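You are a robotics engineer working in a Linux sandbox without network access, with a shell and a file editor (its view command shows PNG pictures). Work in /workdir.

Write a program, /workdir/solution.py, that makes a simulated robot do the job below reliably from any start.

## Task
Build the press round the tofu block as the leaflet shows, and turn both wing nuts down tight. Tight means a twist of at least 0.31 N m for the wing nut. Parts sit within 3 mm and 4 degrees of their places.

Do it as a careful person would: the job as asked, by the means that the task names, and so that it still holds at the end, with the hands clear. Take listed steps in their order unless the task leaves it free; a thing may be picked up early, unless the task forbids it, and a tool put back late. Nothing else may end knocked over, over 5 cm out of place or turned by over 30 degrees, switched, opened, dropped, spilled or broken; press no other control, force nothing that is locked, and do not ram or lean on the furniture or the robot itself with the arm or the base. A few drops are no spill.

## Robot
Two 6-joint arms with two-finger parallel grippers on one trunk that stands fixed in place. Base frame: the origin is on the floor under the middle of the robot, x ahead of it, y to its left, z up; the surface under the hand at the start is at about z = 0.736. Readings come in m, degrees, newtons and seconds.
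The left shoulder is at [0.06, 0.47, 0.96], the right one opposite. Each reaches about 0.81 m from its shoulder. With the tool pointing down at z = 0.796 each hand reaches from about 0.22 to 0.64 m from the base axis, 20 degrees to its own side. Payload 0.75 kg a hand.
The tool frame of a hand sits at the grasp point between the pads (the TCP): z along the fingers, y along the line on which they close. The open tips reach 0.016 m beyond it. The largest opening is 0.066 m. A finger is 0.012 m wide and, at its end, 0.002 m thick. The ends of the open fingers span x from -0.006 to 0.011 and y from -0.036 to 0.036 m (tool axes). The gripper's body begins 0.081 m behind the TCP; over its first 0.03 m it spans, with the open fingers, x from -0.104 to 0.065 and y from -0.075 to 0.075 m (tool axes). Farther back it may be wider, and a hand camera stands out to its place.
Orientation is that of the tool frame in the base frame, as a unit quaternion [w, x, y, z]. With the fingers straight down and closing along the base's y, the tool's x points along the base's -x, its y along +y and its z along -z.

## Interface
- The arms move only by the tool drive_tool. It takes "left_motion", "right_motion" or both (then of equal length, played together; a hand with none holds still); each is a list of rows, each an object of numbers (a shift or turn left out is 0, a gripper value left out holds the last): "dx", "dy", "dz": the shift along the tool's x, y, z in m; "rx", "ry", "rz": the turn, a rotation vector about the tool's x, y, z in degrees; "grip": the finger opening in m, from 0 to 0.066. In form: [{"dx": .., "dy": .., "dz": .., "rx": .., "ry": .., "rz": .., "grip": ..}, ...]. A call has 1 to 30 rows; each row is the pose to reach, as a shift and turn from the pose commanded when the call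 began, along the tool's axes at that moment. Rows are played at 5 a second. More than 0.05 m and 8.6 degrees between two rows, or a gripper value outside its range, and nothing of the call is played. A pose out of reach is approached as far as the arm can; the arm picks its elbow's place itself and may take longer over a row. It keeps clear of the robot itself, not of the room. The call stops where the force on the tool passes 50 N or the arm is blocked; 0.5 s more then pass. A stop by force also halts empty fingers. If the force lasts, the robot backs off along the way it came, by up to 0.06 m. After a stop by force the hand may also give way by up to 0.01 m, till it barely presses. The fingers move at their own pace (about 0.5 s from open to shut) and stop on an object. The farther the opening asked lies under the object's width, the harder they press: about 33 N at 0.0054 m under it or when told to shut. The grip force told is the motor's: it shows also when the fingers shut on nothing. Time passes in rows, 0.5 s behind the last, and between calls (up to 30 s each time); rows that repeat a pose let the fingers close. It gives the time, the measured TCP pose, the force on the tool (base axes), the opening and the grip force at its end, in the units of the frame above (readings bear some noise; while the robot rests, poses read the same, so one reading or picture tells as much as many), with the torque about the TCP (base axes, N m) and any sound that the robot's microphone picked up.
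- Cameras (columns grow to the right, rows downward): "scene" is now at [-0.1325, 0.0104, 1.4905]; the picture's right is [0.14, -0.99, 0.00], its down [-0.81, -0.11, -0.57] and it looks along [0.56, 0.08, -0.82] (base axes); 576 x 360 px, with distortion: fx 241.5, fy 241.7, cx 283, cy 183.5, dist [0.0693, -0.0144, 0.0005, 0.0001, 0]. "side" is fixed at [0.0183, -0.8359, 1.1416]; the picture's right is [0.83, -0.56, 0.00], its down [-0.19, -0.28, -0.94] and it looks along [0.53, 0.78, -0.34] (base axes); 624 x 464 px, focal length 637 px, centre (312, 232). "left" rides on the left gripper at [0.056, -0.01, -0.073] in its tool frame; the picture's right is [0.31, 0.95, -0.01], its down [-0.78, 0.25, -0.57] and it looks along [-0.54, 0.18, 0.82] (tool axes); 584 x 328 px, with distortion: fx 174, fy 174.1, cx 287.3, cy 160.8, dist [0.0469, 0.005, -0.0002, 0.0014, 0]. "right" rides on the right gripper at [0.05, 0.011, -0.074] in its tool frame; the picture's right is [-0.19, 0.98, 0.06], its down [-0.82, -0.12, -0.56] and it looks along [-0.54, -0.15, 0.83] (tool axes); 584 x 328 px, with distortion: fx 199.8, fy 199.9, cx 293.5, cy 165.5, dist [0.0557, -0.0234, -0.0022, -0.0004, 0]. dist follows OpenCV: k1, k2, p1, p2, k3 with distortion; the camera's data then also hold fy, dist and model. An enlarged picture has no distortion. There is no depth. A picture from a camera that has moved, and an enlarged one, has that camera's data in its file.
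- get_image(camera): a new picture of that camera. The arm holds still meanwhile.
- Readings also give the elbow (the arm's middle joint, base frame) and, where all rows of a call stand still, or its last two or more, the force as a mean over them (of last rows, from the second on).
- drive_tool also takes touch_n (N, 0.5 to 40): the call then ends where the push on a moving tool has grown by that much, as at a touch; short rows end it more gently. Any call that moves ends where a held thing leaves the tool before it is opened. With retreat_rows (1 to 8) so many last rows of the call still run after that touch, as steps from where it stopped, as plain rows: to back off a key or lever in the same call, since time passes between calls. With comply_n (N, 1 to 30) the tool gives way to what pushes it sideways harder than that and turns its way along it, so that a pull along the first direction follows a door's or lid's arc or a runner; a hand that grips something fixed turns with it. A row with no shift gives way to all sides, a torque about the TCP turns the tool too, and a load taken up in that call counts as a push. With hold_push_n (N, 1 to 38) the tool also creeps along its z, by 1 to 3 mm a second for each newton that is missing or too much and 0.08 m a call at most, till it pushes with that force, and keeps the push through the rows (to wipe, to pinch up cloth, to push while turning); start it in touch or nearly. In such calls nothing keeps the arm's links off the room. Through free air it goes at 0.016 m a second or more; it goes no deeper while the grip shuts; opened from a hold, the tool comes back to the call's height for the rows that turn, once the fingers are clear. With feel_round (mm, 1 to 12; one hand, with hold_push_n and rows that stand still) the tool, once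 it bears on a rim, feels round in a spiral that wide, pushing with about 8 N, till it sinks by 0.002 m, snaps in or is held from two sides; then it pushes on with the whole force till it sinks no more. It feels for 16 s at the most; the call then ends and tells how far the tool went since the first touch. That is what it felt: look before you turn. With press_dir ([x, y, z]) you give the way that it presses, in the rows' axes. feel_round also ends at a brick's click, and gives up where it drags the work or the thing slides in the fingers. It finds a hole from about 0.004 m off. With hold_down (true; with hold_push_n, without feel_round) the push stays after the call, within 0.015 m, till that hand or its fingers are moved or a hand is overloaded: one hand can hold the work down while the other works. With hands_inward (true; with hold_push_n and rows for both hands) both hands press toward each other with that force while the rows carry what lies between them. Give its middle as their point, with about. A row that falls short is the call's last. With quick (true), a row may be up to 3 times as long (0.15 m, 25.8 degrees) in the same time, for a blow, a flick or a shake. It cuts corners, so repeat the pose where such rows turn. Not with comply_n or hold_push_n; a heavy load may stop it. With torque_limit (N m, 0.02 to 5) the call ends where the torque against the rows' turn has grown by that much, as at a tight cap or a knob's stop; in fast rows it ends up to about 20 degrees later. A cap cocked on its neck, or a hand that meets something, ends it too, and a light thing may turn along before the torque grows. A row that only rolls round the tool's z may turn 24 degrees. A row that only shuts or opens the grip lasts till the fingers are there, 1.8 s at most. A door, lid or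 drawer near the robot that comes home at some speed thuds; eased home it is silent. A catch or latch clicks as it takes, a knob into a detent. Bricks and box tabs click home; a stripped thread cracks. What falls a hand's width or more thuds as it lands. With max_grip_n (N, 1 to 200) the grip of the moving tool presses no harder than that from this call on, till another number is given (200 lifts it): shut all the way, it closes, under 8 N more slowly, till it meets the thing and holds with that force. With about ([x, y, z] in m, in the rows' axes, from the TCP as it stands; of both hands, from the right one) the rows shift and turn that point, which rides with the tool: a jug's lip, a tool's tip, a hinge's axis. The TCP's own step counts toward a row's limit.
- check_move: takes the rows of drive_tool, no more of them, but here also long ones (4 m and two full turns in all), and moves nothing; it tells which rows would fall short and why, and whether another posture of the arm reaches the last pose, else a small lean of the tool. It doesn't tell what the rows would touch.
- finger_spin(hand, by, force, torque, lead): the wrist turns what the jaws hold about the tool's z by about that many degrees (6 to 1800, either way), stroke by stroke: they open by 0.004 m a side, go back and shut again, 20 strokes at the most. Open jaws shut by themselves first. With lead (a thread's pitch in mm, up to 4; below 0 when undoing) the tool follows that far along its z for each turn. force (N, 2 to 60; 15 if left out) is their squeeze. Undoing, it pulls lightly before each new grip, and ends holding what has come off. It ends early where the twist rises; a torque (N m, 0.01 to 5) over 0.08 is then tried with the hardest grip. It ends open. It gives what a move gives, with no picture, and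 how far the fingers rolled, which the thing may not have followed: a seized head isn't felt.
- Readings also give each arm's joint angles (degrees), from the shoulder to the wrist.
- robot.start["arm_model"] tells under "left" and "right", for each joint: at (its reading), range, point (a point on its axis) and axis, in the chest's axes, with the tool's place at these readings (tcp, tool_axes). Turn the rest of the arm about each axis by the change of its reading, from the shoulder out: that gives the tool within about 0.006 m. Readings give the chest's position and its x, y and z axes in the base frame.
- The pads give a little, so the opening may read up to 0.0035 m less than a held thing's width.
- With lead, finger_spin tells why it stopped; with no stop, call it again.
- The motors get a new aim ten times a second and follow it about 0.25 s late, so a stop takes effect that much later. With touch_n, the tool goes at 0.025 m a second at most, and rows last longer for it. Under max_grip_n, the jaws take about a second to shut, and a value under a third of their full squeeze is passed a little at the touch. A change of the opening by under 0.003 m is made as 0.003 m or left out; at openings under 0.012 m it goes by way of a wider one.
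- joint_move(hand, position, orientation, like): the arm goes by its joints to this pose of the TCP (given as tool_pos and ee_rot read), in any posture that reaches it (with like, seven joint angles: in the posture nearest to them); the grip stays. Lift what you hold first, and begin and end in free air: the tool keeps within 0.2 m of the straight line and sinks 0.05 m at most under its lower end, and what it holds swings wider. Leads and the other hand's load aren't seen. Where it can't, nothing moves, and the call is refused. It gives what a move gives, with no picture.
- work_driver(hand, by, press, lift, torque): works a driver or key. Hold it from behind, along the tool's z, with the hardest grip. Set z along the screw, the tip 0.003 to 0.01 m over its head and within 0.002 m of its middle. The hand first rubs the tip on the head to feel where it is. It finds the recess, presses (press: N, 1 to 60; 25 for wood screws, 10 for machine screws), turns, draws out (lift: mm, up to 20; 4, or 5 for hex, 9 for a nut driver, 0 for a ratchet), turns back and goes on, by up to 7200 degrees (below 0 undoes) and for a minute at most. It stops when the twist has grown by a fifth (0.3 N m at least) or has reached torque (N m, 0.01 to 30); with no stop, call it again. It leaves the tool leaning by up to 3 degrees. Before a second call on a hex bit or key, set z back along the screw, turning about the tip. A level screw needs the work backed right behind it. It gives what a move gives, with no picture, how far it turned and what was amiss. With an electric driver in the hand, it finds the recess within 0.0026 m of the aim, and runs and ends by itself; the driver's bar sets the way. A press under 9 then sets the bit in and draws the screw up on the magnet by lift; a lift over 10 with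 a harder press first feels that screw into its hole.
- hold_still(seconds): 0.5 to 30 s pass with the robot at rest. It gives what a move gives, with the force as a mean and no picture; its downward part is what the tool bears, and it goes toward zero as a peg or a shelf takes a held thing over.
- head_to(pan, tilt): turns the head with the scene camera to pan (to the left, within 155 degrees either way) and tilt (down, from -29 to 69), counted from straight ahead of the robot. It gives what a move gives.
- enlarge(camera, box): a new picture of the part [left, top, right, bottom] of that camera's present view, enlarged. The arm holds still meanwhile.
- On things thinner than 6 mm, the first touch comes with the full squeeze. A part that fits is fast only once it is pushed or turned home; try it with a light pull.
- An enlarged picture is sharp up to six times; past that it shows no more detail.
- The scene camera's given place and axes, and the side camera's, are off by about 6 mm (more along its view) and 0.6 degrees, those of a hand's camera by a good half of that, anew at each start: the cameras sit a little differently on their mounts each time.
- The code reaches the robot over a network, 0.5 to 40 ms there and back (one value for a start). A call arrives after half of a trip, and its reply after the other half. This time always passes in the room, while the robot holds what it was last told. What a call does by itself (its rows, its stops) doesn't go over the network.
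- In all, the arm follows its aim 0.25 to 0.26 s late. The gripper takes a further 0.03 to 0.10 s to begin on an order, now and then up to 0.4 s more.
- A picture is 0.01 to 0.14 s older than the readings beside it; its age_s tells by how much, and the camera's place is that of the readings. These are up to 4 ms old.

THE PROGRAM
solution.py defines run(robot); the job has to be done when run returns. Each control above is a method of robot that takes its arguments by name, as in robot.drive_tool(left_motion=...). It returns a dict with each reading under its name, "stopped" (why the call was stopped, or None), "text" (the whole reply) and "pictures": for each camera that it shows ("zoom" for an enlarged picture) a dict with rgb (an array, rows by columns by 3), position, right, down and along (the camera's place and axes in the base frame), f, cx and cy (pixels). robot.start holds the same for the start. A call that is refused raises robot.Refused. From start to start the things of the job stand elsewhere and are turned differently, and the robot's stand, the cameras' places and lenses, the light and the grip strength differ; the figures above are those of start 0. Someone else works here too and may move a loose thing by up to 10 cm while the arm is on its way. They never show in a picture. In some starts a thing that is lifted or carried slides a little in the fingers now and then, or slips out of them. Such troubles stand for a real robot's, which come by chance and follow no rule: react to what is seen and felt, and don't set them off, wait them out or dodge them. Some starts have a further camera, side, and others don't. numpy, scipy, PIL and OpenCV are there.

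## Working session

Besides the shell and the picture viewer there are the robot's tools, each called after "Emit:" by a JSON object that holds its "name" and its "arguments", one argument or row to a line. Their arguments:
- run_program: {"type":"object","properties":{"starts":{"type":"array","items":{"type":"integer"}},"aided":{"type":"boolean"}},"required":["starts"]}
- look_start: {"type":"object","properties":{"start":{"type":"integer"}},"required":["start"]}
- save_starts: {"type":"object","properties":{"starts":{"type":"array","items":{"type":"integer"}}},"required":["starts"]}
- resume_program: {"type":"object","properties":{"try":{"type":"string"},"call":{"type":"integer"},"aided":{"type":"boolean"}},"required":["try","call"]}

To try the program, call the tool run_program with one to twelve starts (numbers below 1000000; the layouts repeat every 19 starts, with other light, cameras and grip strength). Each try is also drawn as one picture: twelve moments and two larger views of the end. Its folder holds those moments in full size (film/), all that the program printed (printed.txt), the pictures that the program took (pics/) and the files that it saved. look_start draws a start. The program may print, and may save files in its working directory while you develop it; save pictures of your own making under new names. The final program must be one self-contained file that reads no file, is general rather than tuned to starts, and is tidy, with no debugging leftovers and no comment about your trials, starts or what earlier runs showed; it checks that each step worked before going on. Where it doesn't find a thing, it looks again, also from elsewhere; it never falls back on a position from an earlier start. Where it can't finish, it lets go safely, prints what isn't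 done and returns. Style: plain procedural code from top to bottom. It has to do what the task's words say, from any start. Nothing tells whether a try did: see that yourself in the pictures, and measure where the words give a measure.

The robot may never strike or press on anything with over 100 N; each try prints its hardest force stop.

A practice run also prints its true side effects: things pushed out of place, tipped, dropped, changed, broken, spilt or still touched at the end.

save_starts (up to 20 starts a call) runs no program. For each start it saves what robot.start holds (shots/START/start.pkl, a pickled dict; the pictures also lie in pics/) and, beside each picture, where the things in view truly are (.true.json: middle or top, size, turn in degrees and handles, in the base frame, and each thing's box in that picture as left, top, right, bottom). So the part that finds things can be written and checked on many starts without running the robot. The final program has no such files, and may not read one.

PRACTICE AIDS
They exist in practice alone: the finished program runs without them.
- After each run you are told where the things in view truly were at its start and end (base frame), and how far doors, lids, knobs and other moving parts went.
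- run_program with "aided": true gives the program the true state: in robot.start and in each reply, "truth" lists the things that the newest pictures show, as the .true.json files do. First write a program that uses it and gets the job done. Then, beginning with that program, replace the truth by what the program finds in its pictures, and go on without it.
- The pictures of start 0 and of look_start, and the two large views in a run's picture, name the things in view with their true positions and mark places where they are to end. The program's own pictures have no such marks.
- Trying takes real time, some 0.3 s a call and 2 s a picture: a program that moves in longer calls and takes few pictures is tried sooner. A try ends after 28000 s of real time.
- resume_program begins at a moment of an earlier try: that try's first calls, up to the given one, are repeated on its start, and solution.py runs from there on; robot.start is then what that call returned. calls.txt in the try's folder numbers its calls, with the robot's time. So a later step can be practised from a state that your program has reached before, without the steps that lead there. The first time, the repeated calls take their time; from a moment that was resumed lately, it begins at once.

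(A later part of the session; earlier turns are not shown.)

```bash
cd /workdir; cat src/a_geometry.py src/b_shapes.py
```

```text
"""Builds the tofu press round the tofu block and tightens both wing nuts.

The parts are found by fitting their shapes to the edges in the pictures. The same fit tells where a hand truly is
and how a part sits in its fingers, so every part is aimed by sight and checked once it has been let go.
"""
import itertools

import cv2
import numpy as np
from scipy.ndimage import gaussian_filter1d
from scipy.spatial import ConvexHull
from scipy.spatial.transform import Rotation

MM = 0.001
DEG = np.pi / 180
X, Y, Z = np.eye(3)
TABLE = 0.736


class Failed(Exception):
    """A step did not work."""


# ---------------------------------------------------------------- geometry

def unit(v):
    return v / (np.linalg.norm(v, axis=-1, keepdims=True) + 1e-12)


def length(v):
    return float(np.linalg.norm(v))


def wrap(angle, period=2 * np.pi):
    return (angle + period / 2) % period - period / 2


def ramp(value, low, high):
    return np.clip((value - low) / (high - low), 0, 1)


def interpolate(wanted, marks, rows):
    return np.stack([np.interp(wanted, marks, column) for column in np.transpose(rows)], 1)


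def shift(by):
    pose = np.eye(4)
    pose[:3, 3] = by
    return pose


def turn(vector, about=(0, 0, 0)):
    pose = np.eye(4)
    pose[:3, :3] = cv2.Rodrigues(np.array(vector, float))[0]
    pose[:3, 3] = about - pose[:3, :3] @ about
    return pose


def turn_vector(pose):
    return Rotation.from_matrix(pose[:3, :3]).as_rotvec()


def inverse(pose):
    result = np.eye(4)
    result[:3, :3] = pose[:3, :3].T
    result[:3, 3] = -pose[:3, 3] @ pose[:3, :3]
    return result


def carry_points(pose, points):
    return np.asarray(points) @ pose[:3, :3].T + pose[:3, 3]


def twist(vector, about):
    """The motion that turns by vector[3:] about a point and shifts by vector[:3]."""
    return shift(vector[:3]) @ turn(vector[3:], about)


def difference(pose, goal):
    """The shift and turn that take pose to goal."""
    return np.r_[goal[:3, 3] - pose[:3, 3], turn_vector(goal @ inverse(pose))]


def turned_like(seat, pose):
    """The seat, turned end for end if the pose is."""
    return seat @ turn(Z * np.pi * (pose[:3, 0] @ seat[:3, 0] < 0))


def offset_from(pose, seat):
    return difference(turned_like(seat, pose), pose)


def between(pose, goal, share):
    return twist(difference(pose, goal) * share, pose[:3, 3]) @ pose


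def yaw_of(pose):
    return np.arctan2(pose[1, 0], pose[0, 0])


def level_pose(place, yaw):
    return shift(place) @ turn(Z * yaw)



# ---------------------------------------------------------------- shapes
# A shape is drawn in mm, with x along its length and its origin under its middle. It has lines (edges that can be
# seen) and solids (convex pieces that hide things and can be bumped into). A body is a shape with a pose.

PLAIN, WOOD, WHITE, GREEN, BLUE, BLACK, ANY = range(7)
DECK, BED, ROD_X, ROD_TOP = 22, 26, 103, 138
SIDE_Y, END_X, BOARD, NOTCH_WIDTH, NOTCH_DEPTH = 35, 67, 12, 13.5, 10.3
TOFU, PLATE, BAR, COLLAR, HUB = 40, 34, 18, 10, 10
WING_SPAN, WING, DISH_FLOOR, TIP = 42, 3.7, 4, 16


def new_shape():
    return dict(lines=[], solids=[])


def add_line(shape, a, b, face1, face2, radius, paint, trust=1.0):
    """A straight edge between two faces, rounded with that radius."""
    a, b, face1, face2 = (np.array(v, float) for v in (a, b, face1, face2))
    size = length(b - a)
    along = (b - a) / size
    gap = min(radius + 0.7, size / 2)
    steps = np.linspace(gap, size - gap, max(1, int(size - 2 * gap)))
    core = a + steps[:, None] * along - radius * (face1 + face2) / max(1 + face1 @ face2, 0.2)
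    shape["lines"].append((core, along, face1, face2, radius, paint, trust))


def add_solid(shape, corners, paint, radius=0.0):
    corners = np.array(corners, float)
    planes = np.unique(np.round(ConvexHull(corners).equations, 5), axis=0)
    shape["solids"].append(dict(corners=corners, planes=planes, paint=paint, skin=0.2 + 0.35 * radius))


def box_corners(low, high):
    return [(x, y, z) for x in (low[0], high[0]) for y in (low[1], high[1]) for z in (low[2], high[2])]


def add_outline(shape, outline, width, radius, paint, trust=1.0):
    """The edges of an anticlockwise outline in x and z that is drawn out along y."""
    corners = np.array([(x, 0, z) for x, z in outline], float)
    ways = unit(np.roll(corners, -1, 0) - corners)
    faces = np.cross(Y, ways)
    for i, a in enumerate(corners):
        b = corners[(i + 1) % len(corners)]
        for side in (Y, -Y):
            add_line(shape, a + side * width / 2, b + side * width / 2, faces[i], side, radius, paint, trust)
        if faces[i - 1] @ ways[i] < 0:
            add_line(shape, a - Y * width / 2, a + Y * width / 2, faces[i - 1], faces[i], radius, paint, trust)


def add_block(shape, long, wide, foot, top, radius, paint, trust=1.0):
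    half = long / 2
    add_outline(shape, [(-half, foot), (half, foot), (half, top), (-half, top)], wide, radius, paint, trust)
    add_solid(shape, box_corners((-half, -wide / 2, foot), (half, wide / 2, top)), paint, radius)


def ring_ways(count):
    angles = np.arange(count) * 2 * np.pi / count
    return np.stack([np.cos(angles), np.sin(angles), 0 * angles], 1)


def add_circle(shape, middle, size, face, sense, radius, paint, trust=1.0):
    """A round edge on a face: the rim of a disc (sense 1) or of a hole (sense -1)."""
    ways = ring_ways(int(8 * size))
    core = np.array(middle) + ways * size - radius * (face + sense * ways)
    for part in np.array_split(np.arange(len(ways)), 6):
        shape["lines"].append((core[part], np.cross(Z, ways[part]), face, sense * ways[part], radius, paint, trust))


def add_round(shape, x, size, foot, top, paint, trust=1.0):
    """An upright cylinder with its two flanks."""
    steps = np.linspace(foot + 1.5, top - 1.5, int(top - foot - 2))
    for along in (Z, -Z):
        shape["lines"].append((X * x + steps[:, None] * Z, along, 0 * Z, 0 * Z, size, paint, trust))
    add_solid(shape, [X * x + way * size + Z * z for way in ring_ways(12) for z in (foot, top)], paint, 1.0)


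def distinct_ways(ways):
    return np.unique(np.round(ways * np.sign(ways @ [1, 0.31, 0.17])[:, None], 4), axis=0)


def finished(shape, size):
    """The shape in metres (size is that of one drawn mm), with its lines as arrays of samples."""
    lines = shape["lines"]
    result = dict(solids=[], edges=np.eye(3), size=size)
    for solid in shape["solids"]:
        corners = solid["corners"] * size
        result["solids"].append(dict(corners=corners, planes=solid["planes"] * [1, 1, 1, size], paint=solid["paint"],
                                     skin=solid["skin"] * size, middle=corners.mean(0),
                                     span=np.linalg.norm(corners - corners.mean(0), axis=1).max()))
    result["corners"] = np.concatenate([solid["corners"] for solid in result["solids"]])
    result["firsts"] = np.cumsum([0] + [len(solid["corners"]) for solid in result["solids"]])[:-1]
    result["faces"] = distinct_ways(np.concatenate([solid["planes"][:, :3] for solid in result["solids"]]))
    result["span"] = np.linalg.norm(result["corners"], axis=1).max()
    result["top"] = result["corners"][:, 2].max()
    if lines:
        for column, name in enumerate(("core", "along", "face1", "face2")):
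            result[name] = np.concatenate([np.broadcast_to(line[column], line[0].shape) for line in lines])
        for column, name in enumerate(("radius", "paint", "trust"), 4):
            result[name] = np.concatenate([np.full(len(line[0]), line[column]) for line in lines])
        result["line"] = np.concatenate([np.full(len(line[0]), i) for i, line in enumerate(lines)])
        result["step"] = np.concatenate([np.arange(len(line[0])) - len(line[0]) // 2 for line in lines])
        result["core"] = result["core"] * size
        result["radius"] = result["radius"] * size
    return result


def box_shape(low, high):
    shape = new_shape()
    add_solid(shape, box_corners(low, high), ANY)
    return finished(shape, MM)


def board_shape(notch_at, high, below, above):
    shape = new_shape()
    half, t = notch_at + 1.5 * BOARD, BOARD / 2
    inner, outer = notch_at - NOTCH_WIDTH / 2, notch_at + NOTCH_WIDTH / 2
    rims = []
    for notched in (below, above):
        notch = [(-outer, 0), (-outer, NOTCH_DEPTH), (-inner, NOTCH_DEPTH), (-inner, 0)] if notched else []
        rims.append([(-half, 0)] + notch + [(-x, z) for x, z in notch[::-1]] + [(half, 0)])
    add_outline(shape, rims[0] + [(-x, high - z) for x, z in rims[1]], BOARD, 0.7, WOOD)
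    add_solid(shape, box_corners((-half, -t, NOTCH_DEPTH * below), (half, t, high - NOTCH_DEPTH * above)), WOOD)
    for low, top in ((-half, -outer), (-inner, inner), (outer, half)):
        add_solid(shape, box_corners((low, -t, 0), (top, t, high)), WOOD, 0.7)
    return shape


def dish_shape():
    shape = new_shape()
    add_solid(shape, box_corners((-69, -37, 0), (69, 37, DISH_FLOOR)), BLUE)
    for out, along, far, half in ((X, Y, 72.5, 31), (-X, Y, 72.5, 31), (Y, X, 40.5, 63), (-Y, X, 40.5, 63)):
        a, b = out * far + along * half, out * far - along * half
        add_line(shape, a + 8 * Z, b + 8 * Z, out, Z, 1.0, BLUE)
        add_line(shape, a - 2 * out, b - 2 * out, out, -Z, 1.0, BLUE, 0.5)
        add_line(shape, a + 8 * Z - 3 * out, b + 8 * Z - 3 * out, -out, Z, 0.5, BLUE, 0.5)
        add_solid(shape, box_corners(b - 3 * out - 5 * along, a + 5 * along + 8 * Z), BLUE)
    return shape


def tofu_shape(wide):
    shape = new_shape()
    add_block(shape, 114, wide, 0, TOFU, 2.5, WHITE)
    return shape


def part_shapes(size):
    shapes = {kind: new_shape() for kind in ("base", "plate", "bar", "collar", "nut", "tofu guard", "bar guard")}
    shapes["tofu"] = tofu_shape(50)
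    shapes["narrow side"] = board_shape(END_X, 20, False, True)
    shapes["wide end"] = board_shape(SIDE_Y, 40, True, True)
    shapes["wide side"] = board_shape(END_X, 40, True, True)
    shapes["narrow end"] = board_shape(SIDE_Y, 20, True, False)
    add_block(shapes["base"], 244, 136, 4, DECK, 2.0, WOOD)
    add_block(shapes["base"], 120, 57, DECK, BED, 0.3, WOOD, 0.5)
    add_block(shapes["plate"], 119, 55, 0, 12, 1.5, WOOD)
    add_block(shapes["plate"], 72, 24, 12, PLATE, 1.5, WOOD)
    add_block(shapes["bar"], 244, 28, 0, BAR, 0.8, WOOD)
    add_solid(shapes["tofu guard"], box_corners((-57, -26, TOFU - 8), (57, 26, TOFU + 1.5)), ANY)
    add_solid(shapes["bar guard"], box_corners((-122, -14, -BED - TOFU - PLATE), (122, 14, 0)), ANY)
    for side in (-1, 1):
        x = side * ROD_X
        add_round(shapes["base"], x, 3.8, DECK + 6, ROD_TOP, ANY)
        add_circle(shapes["base"], (x, 0, ROD_TOP), 3.8, Z, 1, 1.0, ANY, 0.5)
        add_solid(shapes["base"], [X * x + way * 7.5 + Z * z for way in ring_ways(6) for z in (DECK, DECK + 6)], ANY)
        add_circle(shapes["bar"], (x, 0, BAR), 4.8, Z, -1, 0.0, WOOD, 0.5)
        wing = [(7.6, 1.4), (11.5, 1.4), (20.9, 10.6), (20.9, 19.6), (13, 19.8), (7.6, 11)]
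        wing = [(side * along, z) for along, z in wing][::side]
        add_outline(shapes["nut"], wing, WING, 0.3, WOOD)
        add_solid(shapes["nut"], [(along, y, z) for along, z in wing for y in (-WING / 2, WING / 2)], WOOD)
    for kind, paint, radius, hole, high in (("collar", GREEN, 10.8, 4.7, COLLAR), ("nut", WOOD, 8.25, 4.2, HUB)):
        add_round(shapes[kind], 0, radius, 0, high, paint)
        add_circle(shapes[kind], Z * high, radius, Z, 1, 0.7, paint)
        add_circle(shapes[kind], Z * 0, radius, -Z, 1, 0.7, paint)
        add_circle(shapes[kind], Z * high, hole, Z, -1, 0.0, paint, 0.4)
    return {kind: finished(shape, size) for kind, shape in shapes.items()}


def gripper_shape(opening, lens):
    """The gripper in its tool frame; lens is the place of its camera. Only the fingers' ends have lines."""
    shape = new_shape()
    sections = ((-2.3, 7.7, 0, 1.6, TIP), (-14.4, 14.2, 3.4, 16.6, -17), (-28, 28, 5, 27, -40), (-27, 27, 6, 27, -50),
                (-20, 20, 6, 27, -72))
    for side in (-1, 1):
        levels = np.array([[(x, side * (opening / MM / 2 + y), z) for x, y in ((x0, y0), (x1, y0), (x1, y1), (x0, y1))]
                           for x0, x1, y0, y1, z in sections])
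        tip, upper = levels[:2]
        faces = unit(np.cross(np.roll(tip, -1, 0) - tip, upper - tip))
        faces *= np.sign(((tip - levels[:2].mean((0, 1))) * faces).sum(1))[:, None]
        for i in range(4):
            add_line(shape, tip[i], upper[i], faces[i - 1], faces[i], 0.1, BLACK)
            add_line(shape, tip[i - 1], tip[i], faces[i - 1], Z, 0.1, BLACK)
        add_solid(shape, np.concatenate(levels[:2]), BLACK)
        add_solid(shape, np.concatenate(levels[1:]), BLACK)
    rail = box_corners((-20, -75, -101), (20, 75, -74))
    flange = box_corners((-21, -75, -101), (21, 75, -96)) + box_corners((-37, -20, -101), (37, 20, -96))
    motor = box_corners((-42, -16, -190), (20, 16, -101))
    bracket = [(x, y, z) for y in (-22, 22)
               for x, z in ((-42, -135), (-42, -116), (-104, -92), (-118, -116), (-76, -140))]
    camera = box_corners(lens / MM - (10, 15, 24), lens / MM + (20, 15, 6))
    for corners in (rail, flange, motor, bracket, camera):
        add_solid(shape, corners, BLACK)
    shape = finished(shape, MM)
    shape["edges"] = distinct_ways(np.r_[shape["along"], [Z]])
    return shape


def gaps(shape, poses, bodies, far=0.03):
    """For each pose of the shape, how far it is at least from the nearest of the bodies (far at the most)."""
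    result = np.full(len(poses), far)
    for body in bodies:
        other = body["shape"]
        local = inverse(body["pose"]) @ np.asarray(poses)
        axes = local[:, :3, :3].swapaxes(1, 2)
        corners = shape["corners"] @ axes + local[:, None, :3, 3]
        apart = np.maximum(corners.min(1) - other["corners"].max(0), other["corners"].min(0) - corners.max(1))
        near = np.flatnonzero(apart.max(1) < far)
        if len(near):
            crossed = np.cross((shape["edges"] @ axes[near])[:, :, None], other["edges"]).reshape(len(near), -1, 3)
            ways = np.concatenate([unit(crossed + 1e-6), shape["faces"] @ axes[near],
                                   np.tile(other["faces"], (len(near), 1, 1))], 1).swapaxes(1, 2)
            own, theirs = (np.float32(points @ ways) for points in (corners[near], other["corners"]))
            low, high = (end.reduceat(own, shape["firsts"], 1)[:, :, None] for end in (np.minimum, np.maximum))
            under, over = (end.reduceat(theirs, other["firsts"], 1)[:, None] for end in (np.minimum, np.maximum))
            result[near] = np.minimum(result[near], np.maximum(low - over, under - high).max(3).min((1, 2)))
    return result


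def centre_of(body):
    return carry_points(body["pose"], Z * body["shape"]["top"] / 2)


def lowest(shape, poses):
    poses = np.asarray(poses)
    return (poses[..., 2, :3] @ shape["corners"].T).min(-1) + poses[..., 2, 3]
```

```bash
cd /workdir; cat src/c_vision.py src/d_search.py
```

```text
# ---------------------------------------------------------------- pictures

def camera_pose(picture):
    axes = np.stack([picture["right"], picture["down"], picture["along"]], 1)
    pose = shift(picture["position"])
    pose[:3, :3] = Rotation.from_matrix(axes).as_matrix()
    return pose


def project(view, points):
    local = carry_points(inverse(view["pose"]), points)
    depth = local[..., 2]
    return local[..., :2] / np.maximum(depth, 1e-4)[..., None] * view["f"] + view["centre"], depth


def table_pixels(view):
    """Which pixels look towards the middle of the table."""
    flat = (np.indices(view["valid"].shape[::-1]).T - view["centre"]) / view["f"]
    rays, eye = flat @ view["pose"][:3, :2].T + view["pose"][:3, 2], view["pose"][:3, 3]
    spots = eye + rays * (TABLE - eye[2]) / np.minimum(rays[..., 2:], -1e-3)
    return view["valid"] & (abs(spots[..., 0] - 0.48) < 0.22) & (abs(spots[..., 1]) < 0.5)


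def covered_by(view, bodies):
    """The pixels that these bodies cover."""
    mask = np.zeros(view["valid"].shape, np.uint8)
    for body in bodies:
        for solid in body["shape"]["solids"]:
            pixels, depth = project(view, carry_points(body["pose"], solid["corners"]))
            if (depth > 0.005).sum() > 2:
                cv2.fillConvexPoly(mask, cv2.convexHull(pixels[depth > 0.005].round().astype(np.int32)), 1)
    return cv2.dilate(mask, np.ones((3, 3), np.uint8)) > 0


def undistorted(picture, pose):
    """The colours of a picture without its lens distortion, and the view that they belong to."""
    rgb = picture["rgb"].astype(np.float32)
    f, cx, cy = picture["f"], picture["cx"], picture["cy"]
    valid = np.ones(rgb.shape[:2], np.uint8)
    if np.any(picture.get("dist", 0)):
        lens, ideal = (np.array([[f, 0, cx], [0, fy, cy], [0, 0, 1.0]]) for fy in (picture["fy"], f))
        maps = cv2.initUndistortRectifyMap(lens, np.array(picture["dist"], float), None, ideal, valid.shape[::-1],
                                           cv2.CV_32FC1)
        rgb = cv2.remap(rgb, *maps, cv2.INTER_CUBIC, borderMode=cv2.BORDER_REPLICATE).clip(0)
        valid = cv2.remap(valid, *maps, cv2.INTER_NEAREST)
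    valid = cv2.erode(valid, np.ones((7, 7), np.uint8), borderValue=0)
    return rgb, dict(pose=pose, f=f, centre=np.array([cx, cy]) - 0.5, valid=valid > 0)


def table_grey(picture):
    """The colour that the bare table has in this camera."""
    rgb, view = undistorted(picture, camera_pose(picture))
    colours = cv2.blur(rgb, (3, 3))[table_pixels(view)] + 1
    colours = colours[colours.sum(1) > 0.6 * np.percentile(colours.sum(1), 70)]
    tints = np.log(colours[:, 0] / colours[:, 2])
    return np.median(colours[tints < np.percentile(tints, 20) + 0.12], 0)


def colour_cast(rgb, view, known):
    """The tint that is left on the bare table, since a camera balances each picture anew."""
    bare = cv2.blur(rgb, (3, 3))[table_pixels(view) & ~covered_by(view, known)][::7] + 0.01
    tints = bare / bare.mean(1, keepdims=True)
    tints = tints[abs(tints - 1).max(1) < 0.12]
    return np.median(tints, 0) if len(tints) > 1000 else 1


def make_view(picture, grey, pose, hiding, parts):
    """A picture with maps of how well each pixel suits each paint. hiding are the robot's own bodies in it."""
    rgb, view = undistorted(picture, pose)
    rgb = rgb / grey
    rgb /= colour_cast(rgb, view, hiding + parts)
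    red, green, blue = cv2.split(rgb)
    light = 0.3 * red + 0.55 * green + 0.15 * blue
    tones = cv2.merge([light, 0.7 * (red - blue), 1.2 * (green - (red + blue) / 2)])
    red, green, blue = cv2.split(cv2.GaussianBlur(rgb, (0, 0), 0.8))
    warmth = (red - blue) / (red + 0.05)
    wood = ramp(warmth, 0.2, 0.33)
    white = np.maximum(ramp(warmth, 0.04, 0.1) * ramp(red, 0.7, 1.1), ramp(light, 1.25, 1.5)) * ramp(warmth, 0.42, 0.3)
    leaf = ramp((green - red) / (green + 0.08), 0.1, 0.25) * ramp((green - blue) / (green + 0.08), -0.03, 0.04)
    plain = 1 - np.maximum(np.maximum(wood, leaf), 0.6 * white)
    cool, black = ramp(warmth, 0.02, -0.06), ramp(red, 0.95, 0.6) * (1 - wood)
    paints = np.stack([plain, wood, white, leaf, cool, black, np.full_like(red, 0.8)], -1)
    return dict(view, tones=tones, paints=paints, hiding=hiding)


def in_picture(view, pixels, depth):
    height, width = view["valid"].shape
    columns = np.clip(pixels[..., 0], 0, width - 1).astype(int)
    rows = np.clip(pixels[..., 1], 0, height - 1).astype(int)
    return view["valid"][rows, columns] & (depth > 0.02)


def read_at(image, pixels):
    spots = pixels.reshape(len(pixels), -1, 2).astype(np.float32)
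    values = cv2.remap(image, spots, None, cv2.INTER_LINEAR, borderMode=cv2.BORDER_REPLICATE)
    return values.reshape(pixels.shape[:-1] + image.shape[2:])


# ---------------------------------------------------------------- fitting shapes to edges

def first_hits(eye, points, bodies):
    """Where the rays from eye through points first meet a body (1 is at the point), and the paint there."""
    reach = np.full(len(points), np.inf)
    paint = np.full(len(points), PLAIN)
    ways = unit(points - eye)
    for body in bodies:
        axes = body["pose"][:3, :3]
        start = (eye - body["pose"][:3, 3]) @ axes
        for solid in body["shape"]["solids"]:
            to_middle = axes @ (solid["middle"] - start)
            grown = body.get("margin", 0) - solid["skin"]
            span = solid["span"] + 2 * body.get("margin", 0)
            near = np.flatnonzero(to_middle @ to_middle - (ways @ to_middle) ** 2 < span ** 2)
            if not len(near):
                continue
            outside = solid["planes"][:, :3] @ start + solid["planes"][:, 3] - grown
            rate = (points[near] - eye) @ (axes @ solid["planes"][:, :3].T)
            crossing = -outside / np.where(abs(rate) < 1e-12, 1e-12, rate)
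            enter = np.where(rate < 0, crossing, 0).max(1)
            leave = np.where(rate >= 0, crossing, np.inf).min(1)
            hit = (enter < leave) & (enter < reach[near]) & (enter > 0)
            reach[near[hit]] = enter[hit]
            paint[near[hit]] = solid["paint"]
    return reach, paint


def visible_samples(view, bodies, others, spacing):
    """Points on those edges of the bodies that the view shows, about so many pixels apart."""
    eye = view["pose"][:3, 3]
    found = []
    for number, body in enumerate(bodies):
        shape = body["shape"]
        sight = unit(shape["core"] - carry_points(inverse(body["pose"]), eye))
        facing1, facing2 = -(sight * shape["face1"]).sum(1), -(sight * shape["face2"]).sum(1)
        bisector = shape["face1"] + shape["face2"]
        flank = ~bisector.any(1)
        across = np.cross(shape["along"], sight)
        slant = np.linalg.norm(across, axis=1)
        across = unit(across) * np.where((across * bisector).sum(1) < 0, -1, 1)[:, None]
        crease = np.minimum(facing1, facing2) > 0.02
        local = shape["core"] + shape["radius"][:, None] * np.where(crease[:, None], unit(bisector), across)
        points = carry_points(body["pose"], local)
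        pixels, depth = project(view, points)
        density = view["f"] / np.maximum(depth, 0.02) * MM
        stride = np.clip(np.round(spacing / (density * slant + 1e-6)), 1, 14).astype(int)
        keep = (flank | (np.maximum(facing1, facing2) > 0.02)) & (slant > 0.25) & (shape["step"] % stride == 0)
        keep = np.flatnonzero(keep & in_picture(view, pixels, depth))
        way, out = (project(view, carry_points(body["pose"], local[keep] + 1e-5 * v[keep]))[0] - pixels[keep]
                    for v in (shape["along"], across))
        normal = unit(way)[:, ::-1] * [1, -1]
        normal *= np.where((normal * out).sum(1) < 0, -1, 1)[:, None]
        found.append(dict(body=np.full(len(keep), number), local=local[keep], point=points[keep], pixel=pixels[keep],
                          normal=normal, density=density[keep], crease=crease[keep], paint=shape["paint"][keep],
                          trust=shape["trust"][keep], line=shape["line"][keep] + 1000 * number,
                          out=across[keep] @ body["pose"][:3, :3].T))
    samples = {name: np.concatenate([one[name] for one in found]) for name in found[0]}
    count = len(samples["point"])
    beside = samples["point"] + samples["out"] * (2.5 * MM / samples["density"])[:, None]
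    reach, paint = first_hits(eye, np.concatenate([samples["point"], beside]), bodies + others)
    distance = np.linalg.norm(samples["point"] - eye, axis=1)
    samples["behind"] = np.where(samples["crease"], samples["paint"], paint[count:])
    clear = (1 - reach[:count]) * distance < 0.5 * MM
    return {name: values[clear] for name, values in samples.items()}


def edge_candidates(view, samples, reach):
    """For each sample the offsets of the likeliest edges along its normal, and how good they look."""
    step = 0.5 if reach.max() < 12 else 1.0
    half = int((reach.max() + 4) / step)
    offsets = np.arange(-half, half + 1) * step
    normal = samples["normal"][:, None]
    spots = samples["pixel"][:, None] + offsets[:, None] * normal
    tones = sum(read_at(view["tones"], spots + k * normal[..., ::-1] * [1, -1]) for k in (-1.5, 0, 1.5)) / 3
    slope = gaussian_filter1d(tones, 0.8 / step, axis=1, order=1) / step
    strength = np.linalg.norm(slope, axis=2)
    contrast = 3 * strength / (tones[..., 0] + 0.3)
    paints = read_at(view["paints"], spots)
    rows = np.arange(len(spots))
    inside = np.roll(paints[rows, :, samples["paint"]], int(2 / step), 1)
    outside = np.roll(paints[rows, :, samples["behind"]], -int(3 / step), 1)
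    quality = contrast ** 2 / (contrast ** 2 + 0.1 ** 2) * (0.15 + 0.85 * inside) * (0.3 + 0.7 * outside)
    before, after = np.roll(strength, 1, 1), np.roll(strength, -1, 1)
    quality *= (strength > before) & (strength >= after) & (abs(offsets) <= reach[:, None])
    places = offsets + step * 0.5 * (before - after) / np.minimum(before + after - 2 * strength, -1e-9)
    best = np.argsort(-quality, 1)[:, :4]
    quality = np.take_along_axis(quality, best, 1)
    return np.where(quality > 0, np.take_along_axis(places, best, 1), 0), quality


def freedom(members, about, spread, axes=np.eye(3)):
    """Bodies and views that may move together. spread: the likely shifts and turns along axes, or a covariance."""
    spread = np.array(spread, float)
    if spread.ndim == 2:
        basis = np.linalg.cholesky(spread + 1e-12 * np.eye(6))
    else:
        basis = (np.kron(np.eye(2), axes) * spread)[:, spread > 0]
    return dict(members=members, about=np.array(about), basis=basis, amount=np.zeros(basis.shape[1]))


def sliding(body, far, angle):
    return freedom([body], body["pose"][:3, 3], [far, far, 0, 0, 0, angle])


def among(thing, things):
    return any(thing is other for other in things)


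def sample_rates(view, bodies, samples, freedoms):
    """How far each sample moves along its normal, in pixels, with each way in which things may move."""
    local = carry_points(inverse(view["pose"]), samples["point"])
    normal = samples["normal"]
    pull = np.c_[normal, -(normal * local[:, :2]).sum(1) / local[:, 2]] * (view["f"] / local[:, 2:])
    pull = pull @ view["pose"][:3, :3].T
    blocks = []
    for free in freedoms:
        moves = np.array([among(body, free["members"]) for body in bodies], float) - among(view, free["members"])
        rates = np.c_[pull, np.cross(samples["point"] - free["about"], pull)] @ free["basis"]
        blocks.append(rates * moves[samples["body"], None])
    return np.concatenate(blocks, 1)


def match_edges(rates, places, quality, weight, amount, starts, blurs):
    """Improves several guesses at once while the pull of the edges is narrowed; gives the best and its doubt."""
    rates, places, quality = (v.astype(np.float32) for v in (rates, places, quality))
    size = len(amount)
    steps = starts
    for blur in blurs:
        misses = places - (steps.astype(np.float32) @ rates.T)[..., None]
        likely = quality * np.exp(-0.5 * np.minimum((misses / blur) ** 2, 40))
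        total = likely.sum(2)
        pull = weight * np.minimum(total, 1) * total / (total + 0.1) / (1 + 0.3 * blur ** 2)
        miss = (likely * misses).sum(2) / (total + 1e-9)
        stiffness = (rates.T * pull[:, None]) @ rates + np.eye(size)
        steps = steps + np.linalg.solve(stiffness, ((pull * miss) @ rates - steps - amount)[..., None])[..., 0]
    scores = likely.max(2) @ np.sqrt(weight) - 0.5 * ((steps + amount) ** 2).sum(1)
    return steps[np.argmax(scores)], np.linalg.inv(stiffness[np.argmax(scores)])


def fit(views, bodies, freedoms, others=(), rounds=3, guess=True):
    """Moves what is free till the bodies' edges lie on the pictures' edges. others only hide things.

    Each body gets "seen" (its samples in sight) and "match" (the share of them that found their edge); each freedom
    gets "doubt", the covariance that is left.
    """
    random = np.random.default_rng(0)
    size = sum(len(free["amount"]) for free in freedoms)
    doubt = np.eye(size)
    for body in bodies:
        body.update(seen=0, match=0.0)
    for view in views:
        view["match"] = 0.0
    for free in freedoms:
        free["doubt"] = free["basis"] @ free["basis"].T
    for lap in range(rounds):
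        columns = []
        for number, view in enumerate(views):
            samples = visible_samples(view, bodies, list(others) + view.get("hiding", []), 9 if lap == 0 else 6)
            if len(samples["body"]) < 3:
                continue
            rates = sample_rates(view, bodies, samples, freedoms)
            spread = np.sqrt(((rates @ doubt) * rates).sum(1))
            places, quality = edge_candidates(view, samples, np.minimum(3 * spread + (5 if lap == 1 else 3), 70))
            _, line, counts = np.unique(samples["line"], return_inverse=True, return_counts=True)
            bias = 0.15 ** 2 + (np.where(samples["crease"], 0.2, 0.1) * samples["density"]) ** 2
            weight = samples["trust"] * np.where(samples["crease"], 0.4, 1) / (0.3 ** 2 + counts[line] * bias)
            columns.append((rates, places, quality, weight, spread, samples["body"], np.full(len(weight), number),
                            samples["trust"] * np.where(samples["behind"] == samples["paint"], 0.3, 1)))
        if not columns:
            return
        rates, places, quality, weight, spread, owner, source, worth = (np.concatenate(c) for c in zip(*columns))
        amount = np.concatenate([free["amount"] for free in freedoms])
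        starts = np.zeros((1, size))
        blurs = [2.0, 1.4, 1.0, 0.8, 0.8] if lap < rounds - 1 else [1.0, 0.8, 0.8, 0.8]
        wide = np.percentile(spread, 85)
        if guess and lap == 0 and wide > 1.5:
            blur = float(np.clip(0.3 * wide, 2, 7))
            some = random.permutation(len(weight))[:300]
            guesses = random.normal(size=(3000 if wide > 5 else 400, size))
            guesses *= random.uniform(0.2, 1.3, (len(guesses), 1))
            misses = ((places[some] - (guesses @ rates[some].T)[..., None]) / blur).astype(np.float32)
            scores = (quality[some].astype(np.float32) / (1 + misses ** 2)).max(2) @ np.sqrt(weight[some])
            starts = np.r_[starts, guesses[np.argsort(-scores)[:24 if wide > 5 else 8]]]
            blurs = np.geomspace(blur * 1.2, 1.2, 9)
        step, doubt = match_edges(rates, places, quality, weight, amount, starts, blurs)
        first = 0
        for free in freedoms:
            own = slice(first, first + len(free["amount"]))
            first = own.stop
            motion = twist(free["basis"] @ step[own], free["about"])
            free["amount"] = free["amount"] + step[own]
            free["doubt"] = free["basis"] @ doubt[own, own] @ free["basis"].T
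            free["about"] = carry_points(motion, free["about"])
            for member in free["members"]:
                member["pose"] = motion @ member["pose"]
    hits = ramp((quality * np.exp(-0.5 * ((places - (rates @ step)[:, None]) / 1.3) ** 2)).max(1), 0.05, 0.4)
    for number, body in enumerate(bodies):
        own = owner == number
        body.update(seen=int(own.sum()), match=float(hits[own] @ worth[own] / (worth[own].sum() + 1e-9)))
    for number, view in enumerate(views):
        own = source == number
        view["match"] = float(hits[own] @ worth[own] / (worth[own].sum() + 1e-9))


# ---------------------------------------------------------------- searching for parts

NEAR, FAR, ASIDE = 0.24, 0.85, 0.6


def values_at(view, image, points):
    pixels = (project(view, points)[0] + 0.5).clip(0, np.array(image.shape[::-1]) - 1).astype(int)
    return image[pixels[..., 1], pixels[..., 0]]


def changed_pixels(view, earlier):
    """How surely each pixel has changed since an earlier view of the same camera."""
    scale = view["f"] / earlier["f"]
    zoom = np.c_[scale * np.eye(2), view["centre"] - scale * earlier["centre"]]
    before = cv2.warpAffine(earlier["tones"], zoom, view["valid"].shape[::-1])
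    shared = before[..., 0] > 0.1
    if shared.sum() < 1000:
        return 0
    rest = view["tones"] - before * np.median(view["tones"][shared, 0] / before[shared, 0])
    rest = cv2.GaussianBlur(rest - np.median(rest[shared], 0), (0, 0), 1.5)
    return shared * ramp(np.linalg.norm(rest, axis=2) / (before[..., 0] + 0.3), 0.05, 0.12)


def colour_maps(view, shape, known):
    """Where the view shows the shape's paint though no known body explains it, and where it does so or may hide it."""
    paint = shape["paint"][0]
    explained = covered_by(view, [body for body in known if body["shape"]["paint"][0] == paint])
    clear = view["valid"] & ~covered_by(view, view["hiding"])
    fresh = view["paints"][..., paint] * clear * (1 - explained * (1 - view.get("changed", 0)))
    return fresh, np.maximum(fresh, 0.55 * (covered_by(view, known) | ~clear))


def outline_of(shape):
    """Points just inside and just outside the shape's edges, and the faces that meet there."""
    bisector = shape["face1"] + shape["face2"]
    usable = np.flatnonzero(bisector.any(1) & (shape["paint"] == shape["paint"][0]) & (shape["trust"] == 1))
    some = np.random.default_rng(0).permutation(usable)[:140]
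    step = np.clip(shape["span"] / 8, 2 * MM, 4 * MM)
    edge = shape["core"][some] + shape["radius"][some, None] * bisector[some]
    return dict(inner=edge - 0.5 * step * bisector[some], outer=edge + 0.8 * step * bisector[some], step=step,
                face1=shape["face1"][some], face2=shape["face2"][some])


def outline_scores(view, fresh, possible, outline, poses):
    """How well the outline suits the colours in the view, for each of these poses."""
    axes = poses[:, :3, :3]
    inside, outside = (outline[name] @ axes.swapaxes(1, 2) + poses[:, None, :3, 3] for name in ("inner", "outer"))
    sight = (inside - view["pose"][:3, 3]) @ axes
    rim = (sight * outline["face1"]).sum(2) * (sight * outline["face2"]).sum(2) < 0
    suits = values_at(view, possible, inside) * (1 - 0.7 * values_at(view, fresh, outside))
    return (suits * rim).sum(1) / (rim.sum(1) + 1)


def lying_poses(shape, states):
    """Poses from rows of: x and y of the shape's middle, its height over the table, its turn, pitch and roll."""
    poses = np.tile(np.eye(4), (len(states), 1, 1))
    poses[:, :3, :3] = Rotation.from_euler("ZYX", states[:, 3:]).as_matrix()
    poses = poses @ shift(-Z * shape["top"] / 2)
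    poses[:, :3, 3] += np.c_[states[:, :2], TABLE + states[:, 2].clip(0) - lowest(shape, poses)]
    return poses


def level_guesses(view, shape, height, roll, known):
    """Scores and poses in which the shape, so high over the table and rolled so, would suit the view."""
    outline, (fresh, possible) = outline_of(shape), colour_maps(view, shape, known)
    step = outline["step"]
    places = np.mgrid[NEAR:FAR:step, -ASIDE:ASIDE:step, 0:1].reshape(3, -1).T
    yaws = np.arange(0, 2 * np.pi if roll else np.pi, step / shape["span"])
    rests = lying_poses(shape, np.array([(0, 0, height, yaw, 0, roll) for yaw in yaws]))
    middle = carry_points(rests[0], outline["inner"].mean(0))
    places = places[values_at(view, cv2.dilate(fresh, np.ones((15, 15), np.uint8)), places + middle * Z) > 0.4]
    guesses = []
    for rest in rests:
        cover = values_at(view, possible, places[:, None] + carry_points(rest, outline["inner"][:14])).mean(1)
        best = np.argsort(-cover)[:min(400, (cover > 0.45).sum())]
        poses = np.tile(rest, (len(best), 1, 1))
        poses[:, :3, 3] += places[best]
        scores = outline_scores(view, fresh, possible, outline, poses)
        guesses += [(scores[i], poses[i]) for i in np.argsort(-scores)[:12] if scores[i] > 0.35]
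    return guesses


def tumbled_guesses(views, shape, middle, known):
    """Scores and poses of any slant near that point, improved by random steps till they suit all the views."""
    random, outline = np.random.default_rng(0), outline_of(shape)
    maps = [colour_maps(view, shape, known) for view in views]
    up = views[0]["pose"][:3, 3] - middle
    places = (random.normal(middle, 0.25 * shape["span"], (6000, 3)) * [1, 1, 0]
              + np.outer(0.1 * random.random(6000) ** 3, up / up[2]))
    states = np.c_[places, random.uniform(0, 2 * np.pi, 6000), np.zeros(6000),
                   random.choice([0, 90, 90, 125, 180], 6000) * DEG].reshape(100, 60, 6)
    scale = np.r_[1, 1, 1, 1 / shape["span"], 1 / shape["span"], 1 / shape["top"]]
    for spread in np.geomspace(1.5, 0.2, 30) * outline["step"]:
        poses = lying_poses(shape, states.reshape(-1, 6))
        scores = np.mean([outline_scores(view, fresh, (fresh + possible) / 2, outline, poses)
                          for view, (fresh, possible) in zip(views, maps)], 0).reshape(100, -1)
        best = states[np.arange(100), scores.argmax(1)]
        states = best[:, None] + random.normal(0, spread * scale, (100, 10, 6)) * (np.arange(10) > 0)[:, None]
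    return list(zip(scores.max(1), lying_poses(shape, best)))


def same_place(pose, other, radius):
    turned = np.sqrt(max(0, 1 - (pose[:3, 0] @ other[:3, 0]) ** 2)) + length(pose[:3, 2] - other[:3, 2])
    return length(pose[:3, 3] - other[:3, 3]) + turned * radius < 0.1 * radius + 9 * MM


def fitted_guesses(views, shape, guesses, known, tries, tumbled=False):
    """Bodies fitted to the views from the best guesses that differ, the likeliest first."""
    spread = np.r_[3, 3, 3 * tumbled, np.r_[tumbled / shape["top"], np.r_[tumbled, 1] / shape["span"]] * 4] * MM
    tried, found = [], []
    for score, pose in sorted(guesses, key=lambda guess: -guess[0]):
        if len(tried) < tries and not any(same_place(pose, other, shape["span"]) for other in tried):
            tried.append(pose)
            body = dict(shape=shape, pose=pose)
            fit(views, [body], [freedom([body], centre_of(body), spread, pose[:3, :3])], known)
            body["merit"] = 0.75 * body["match"] + 0.25 * score
            found.append(body)
    return sorted(found, key=lambda body: -body["merit"])


def search(views, shape, height, known, tries):
    """The bodies of this shape that the views seem to show standing so high over the table, the likeliest first."""
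    guesses = [guess for view in views for guess in level_guesses(view, shape, height, 0, known)]
    return fitted_guesses(views, shape, guesses, known, tries)
```

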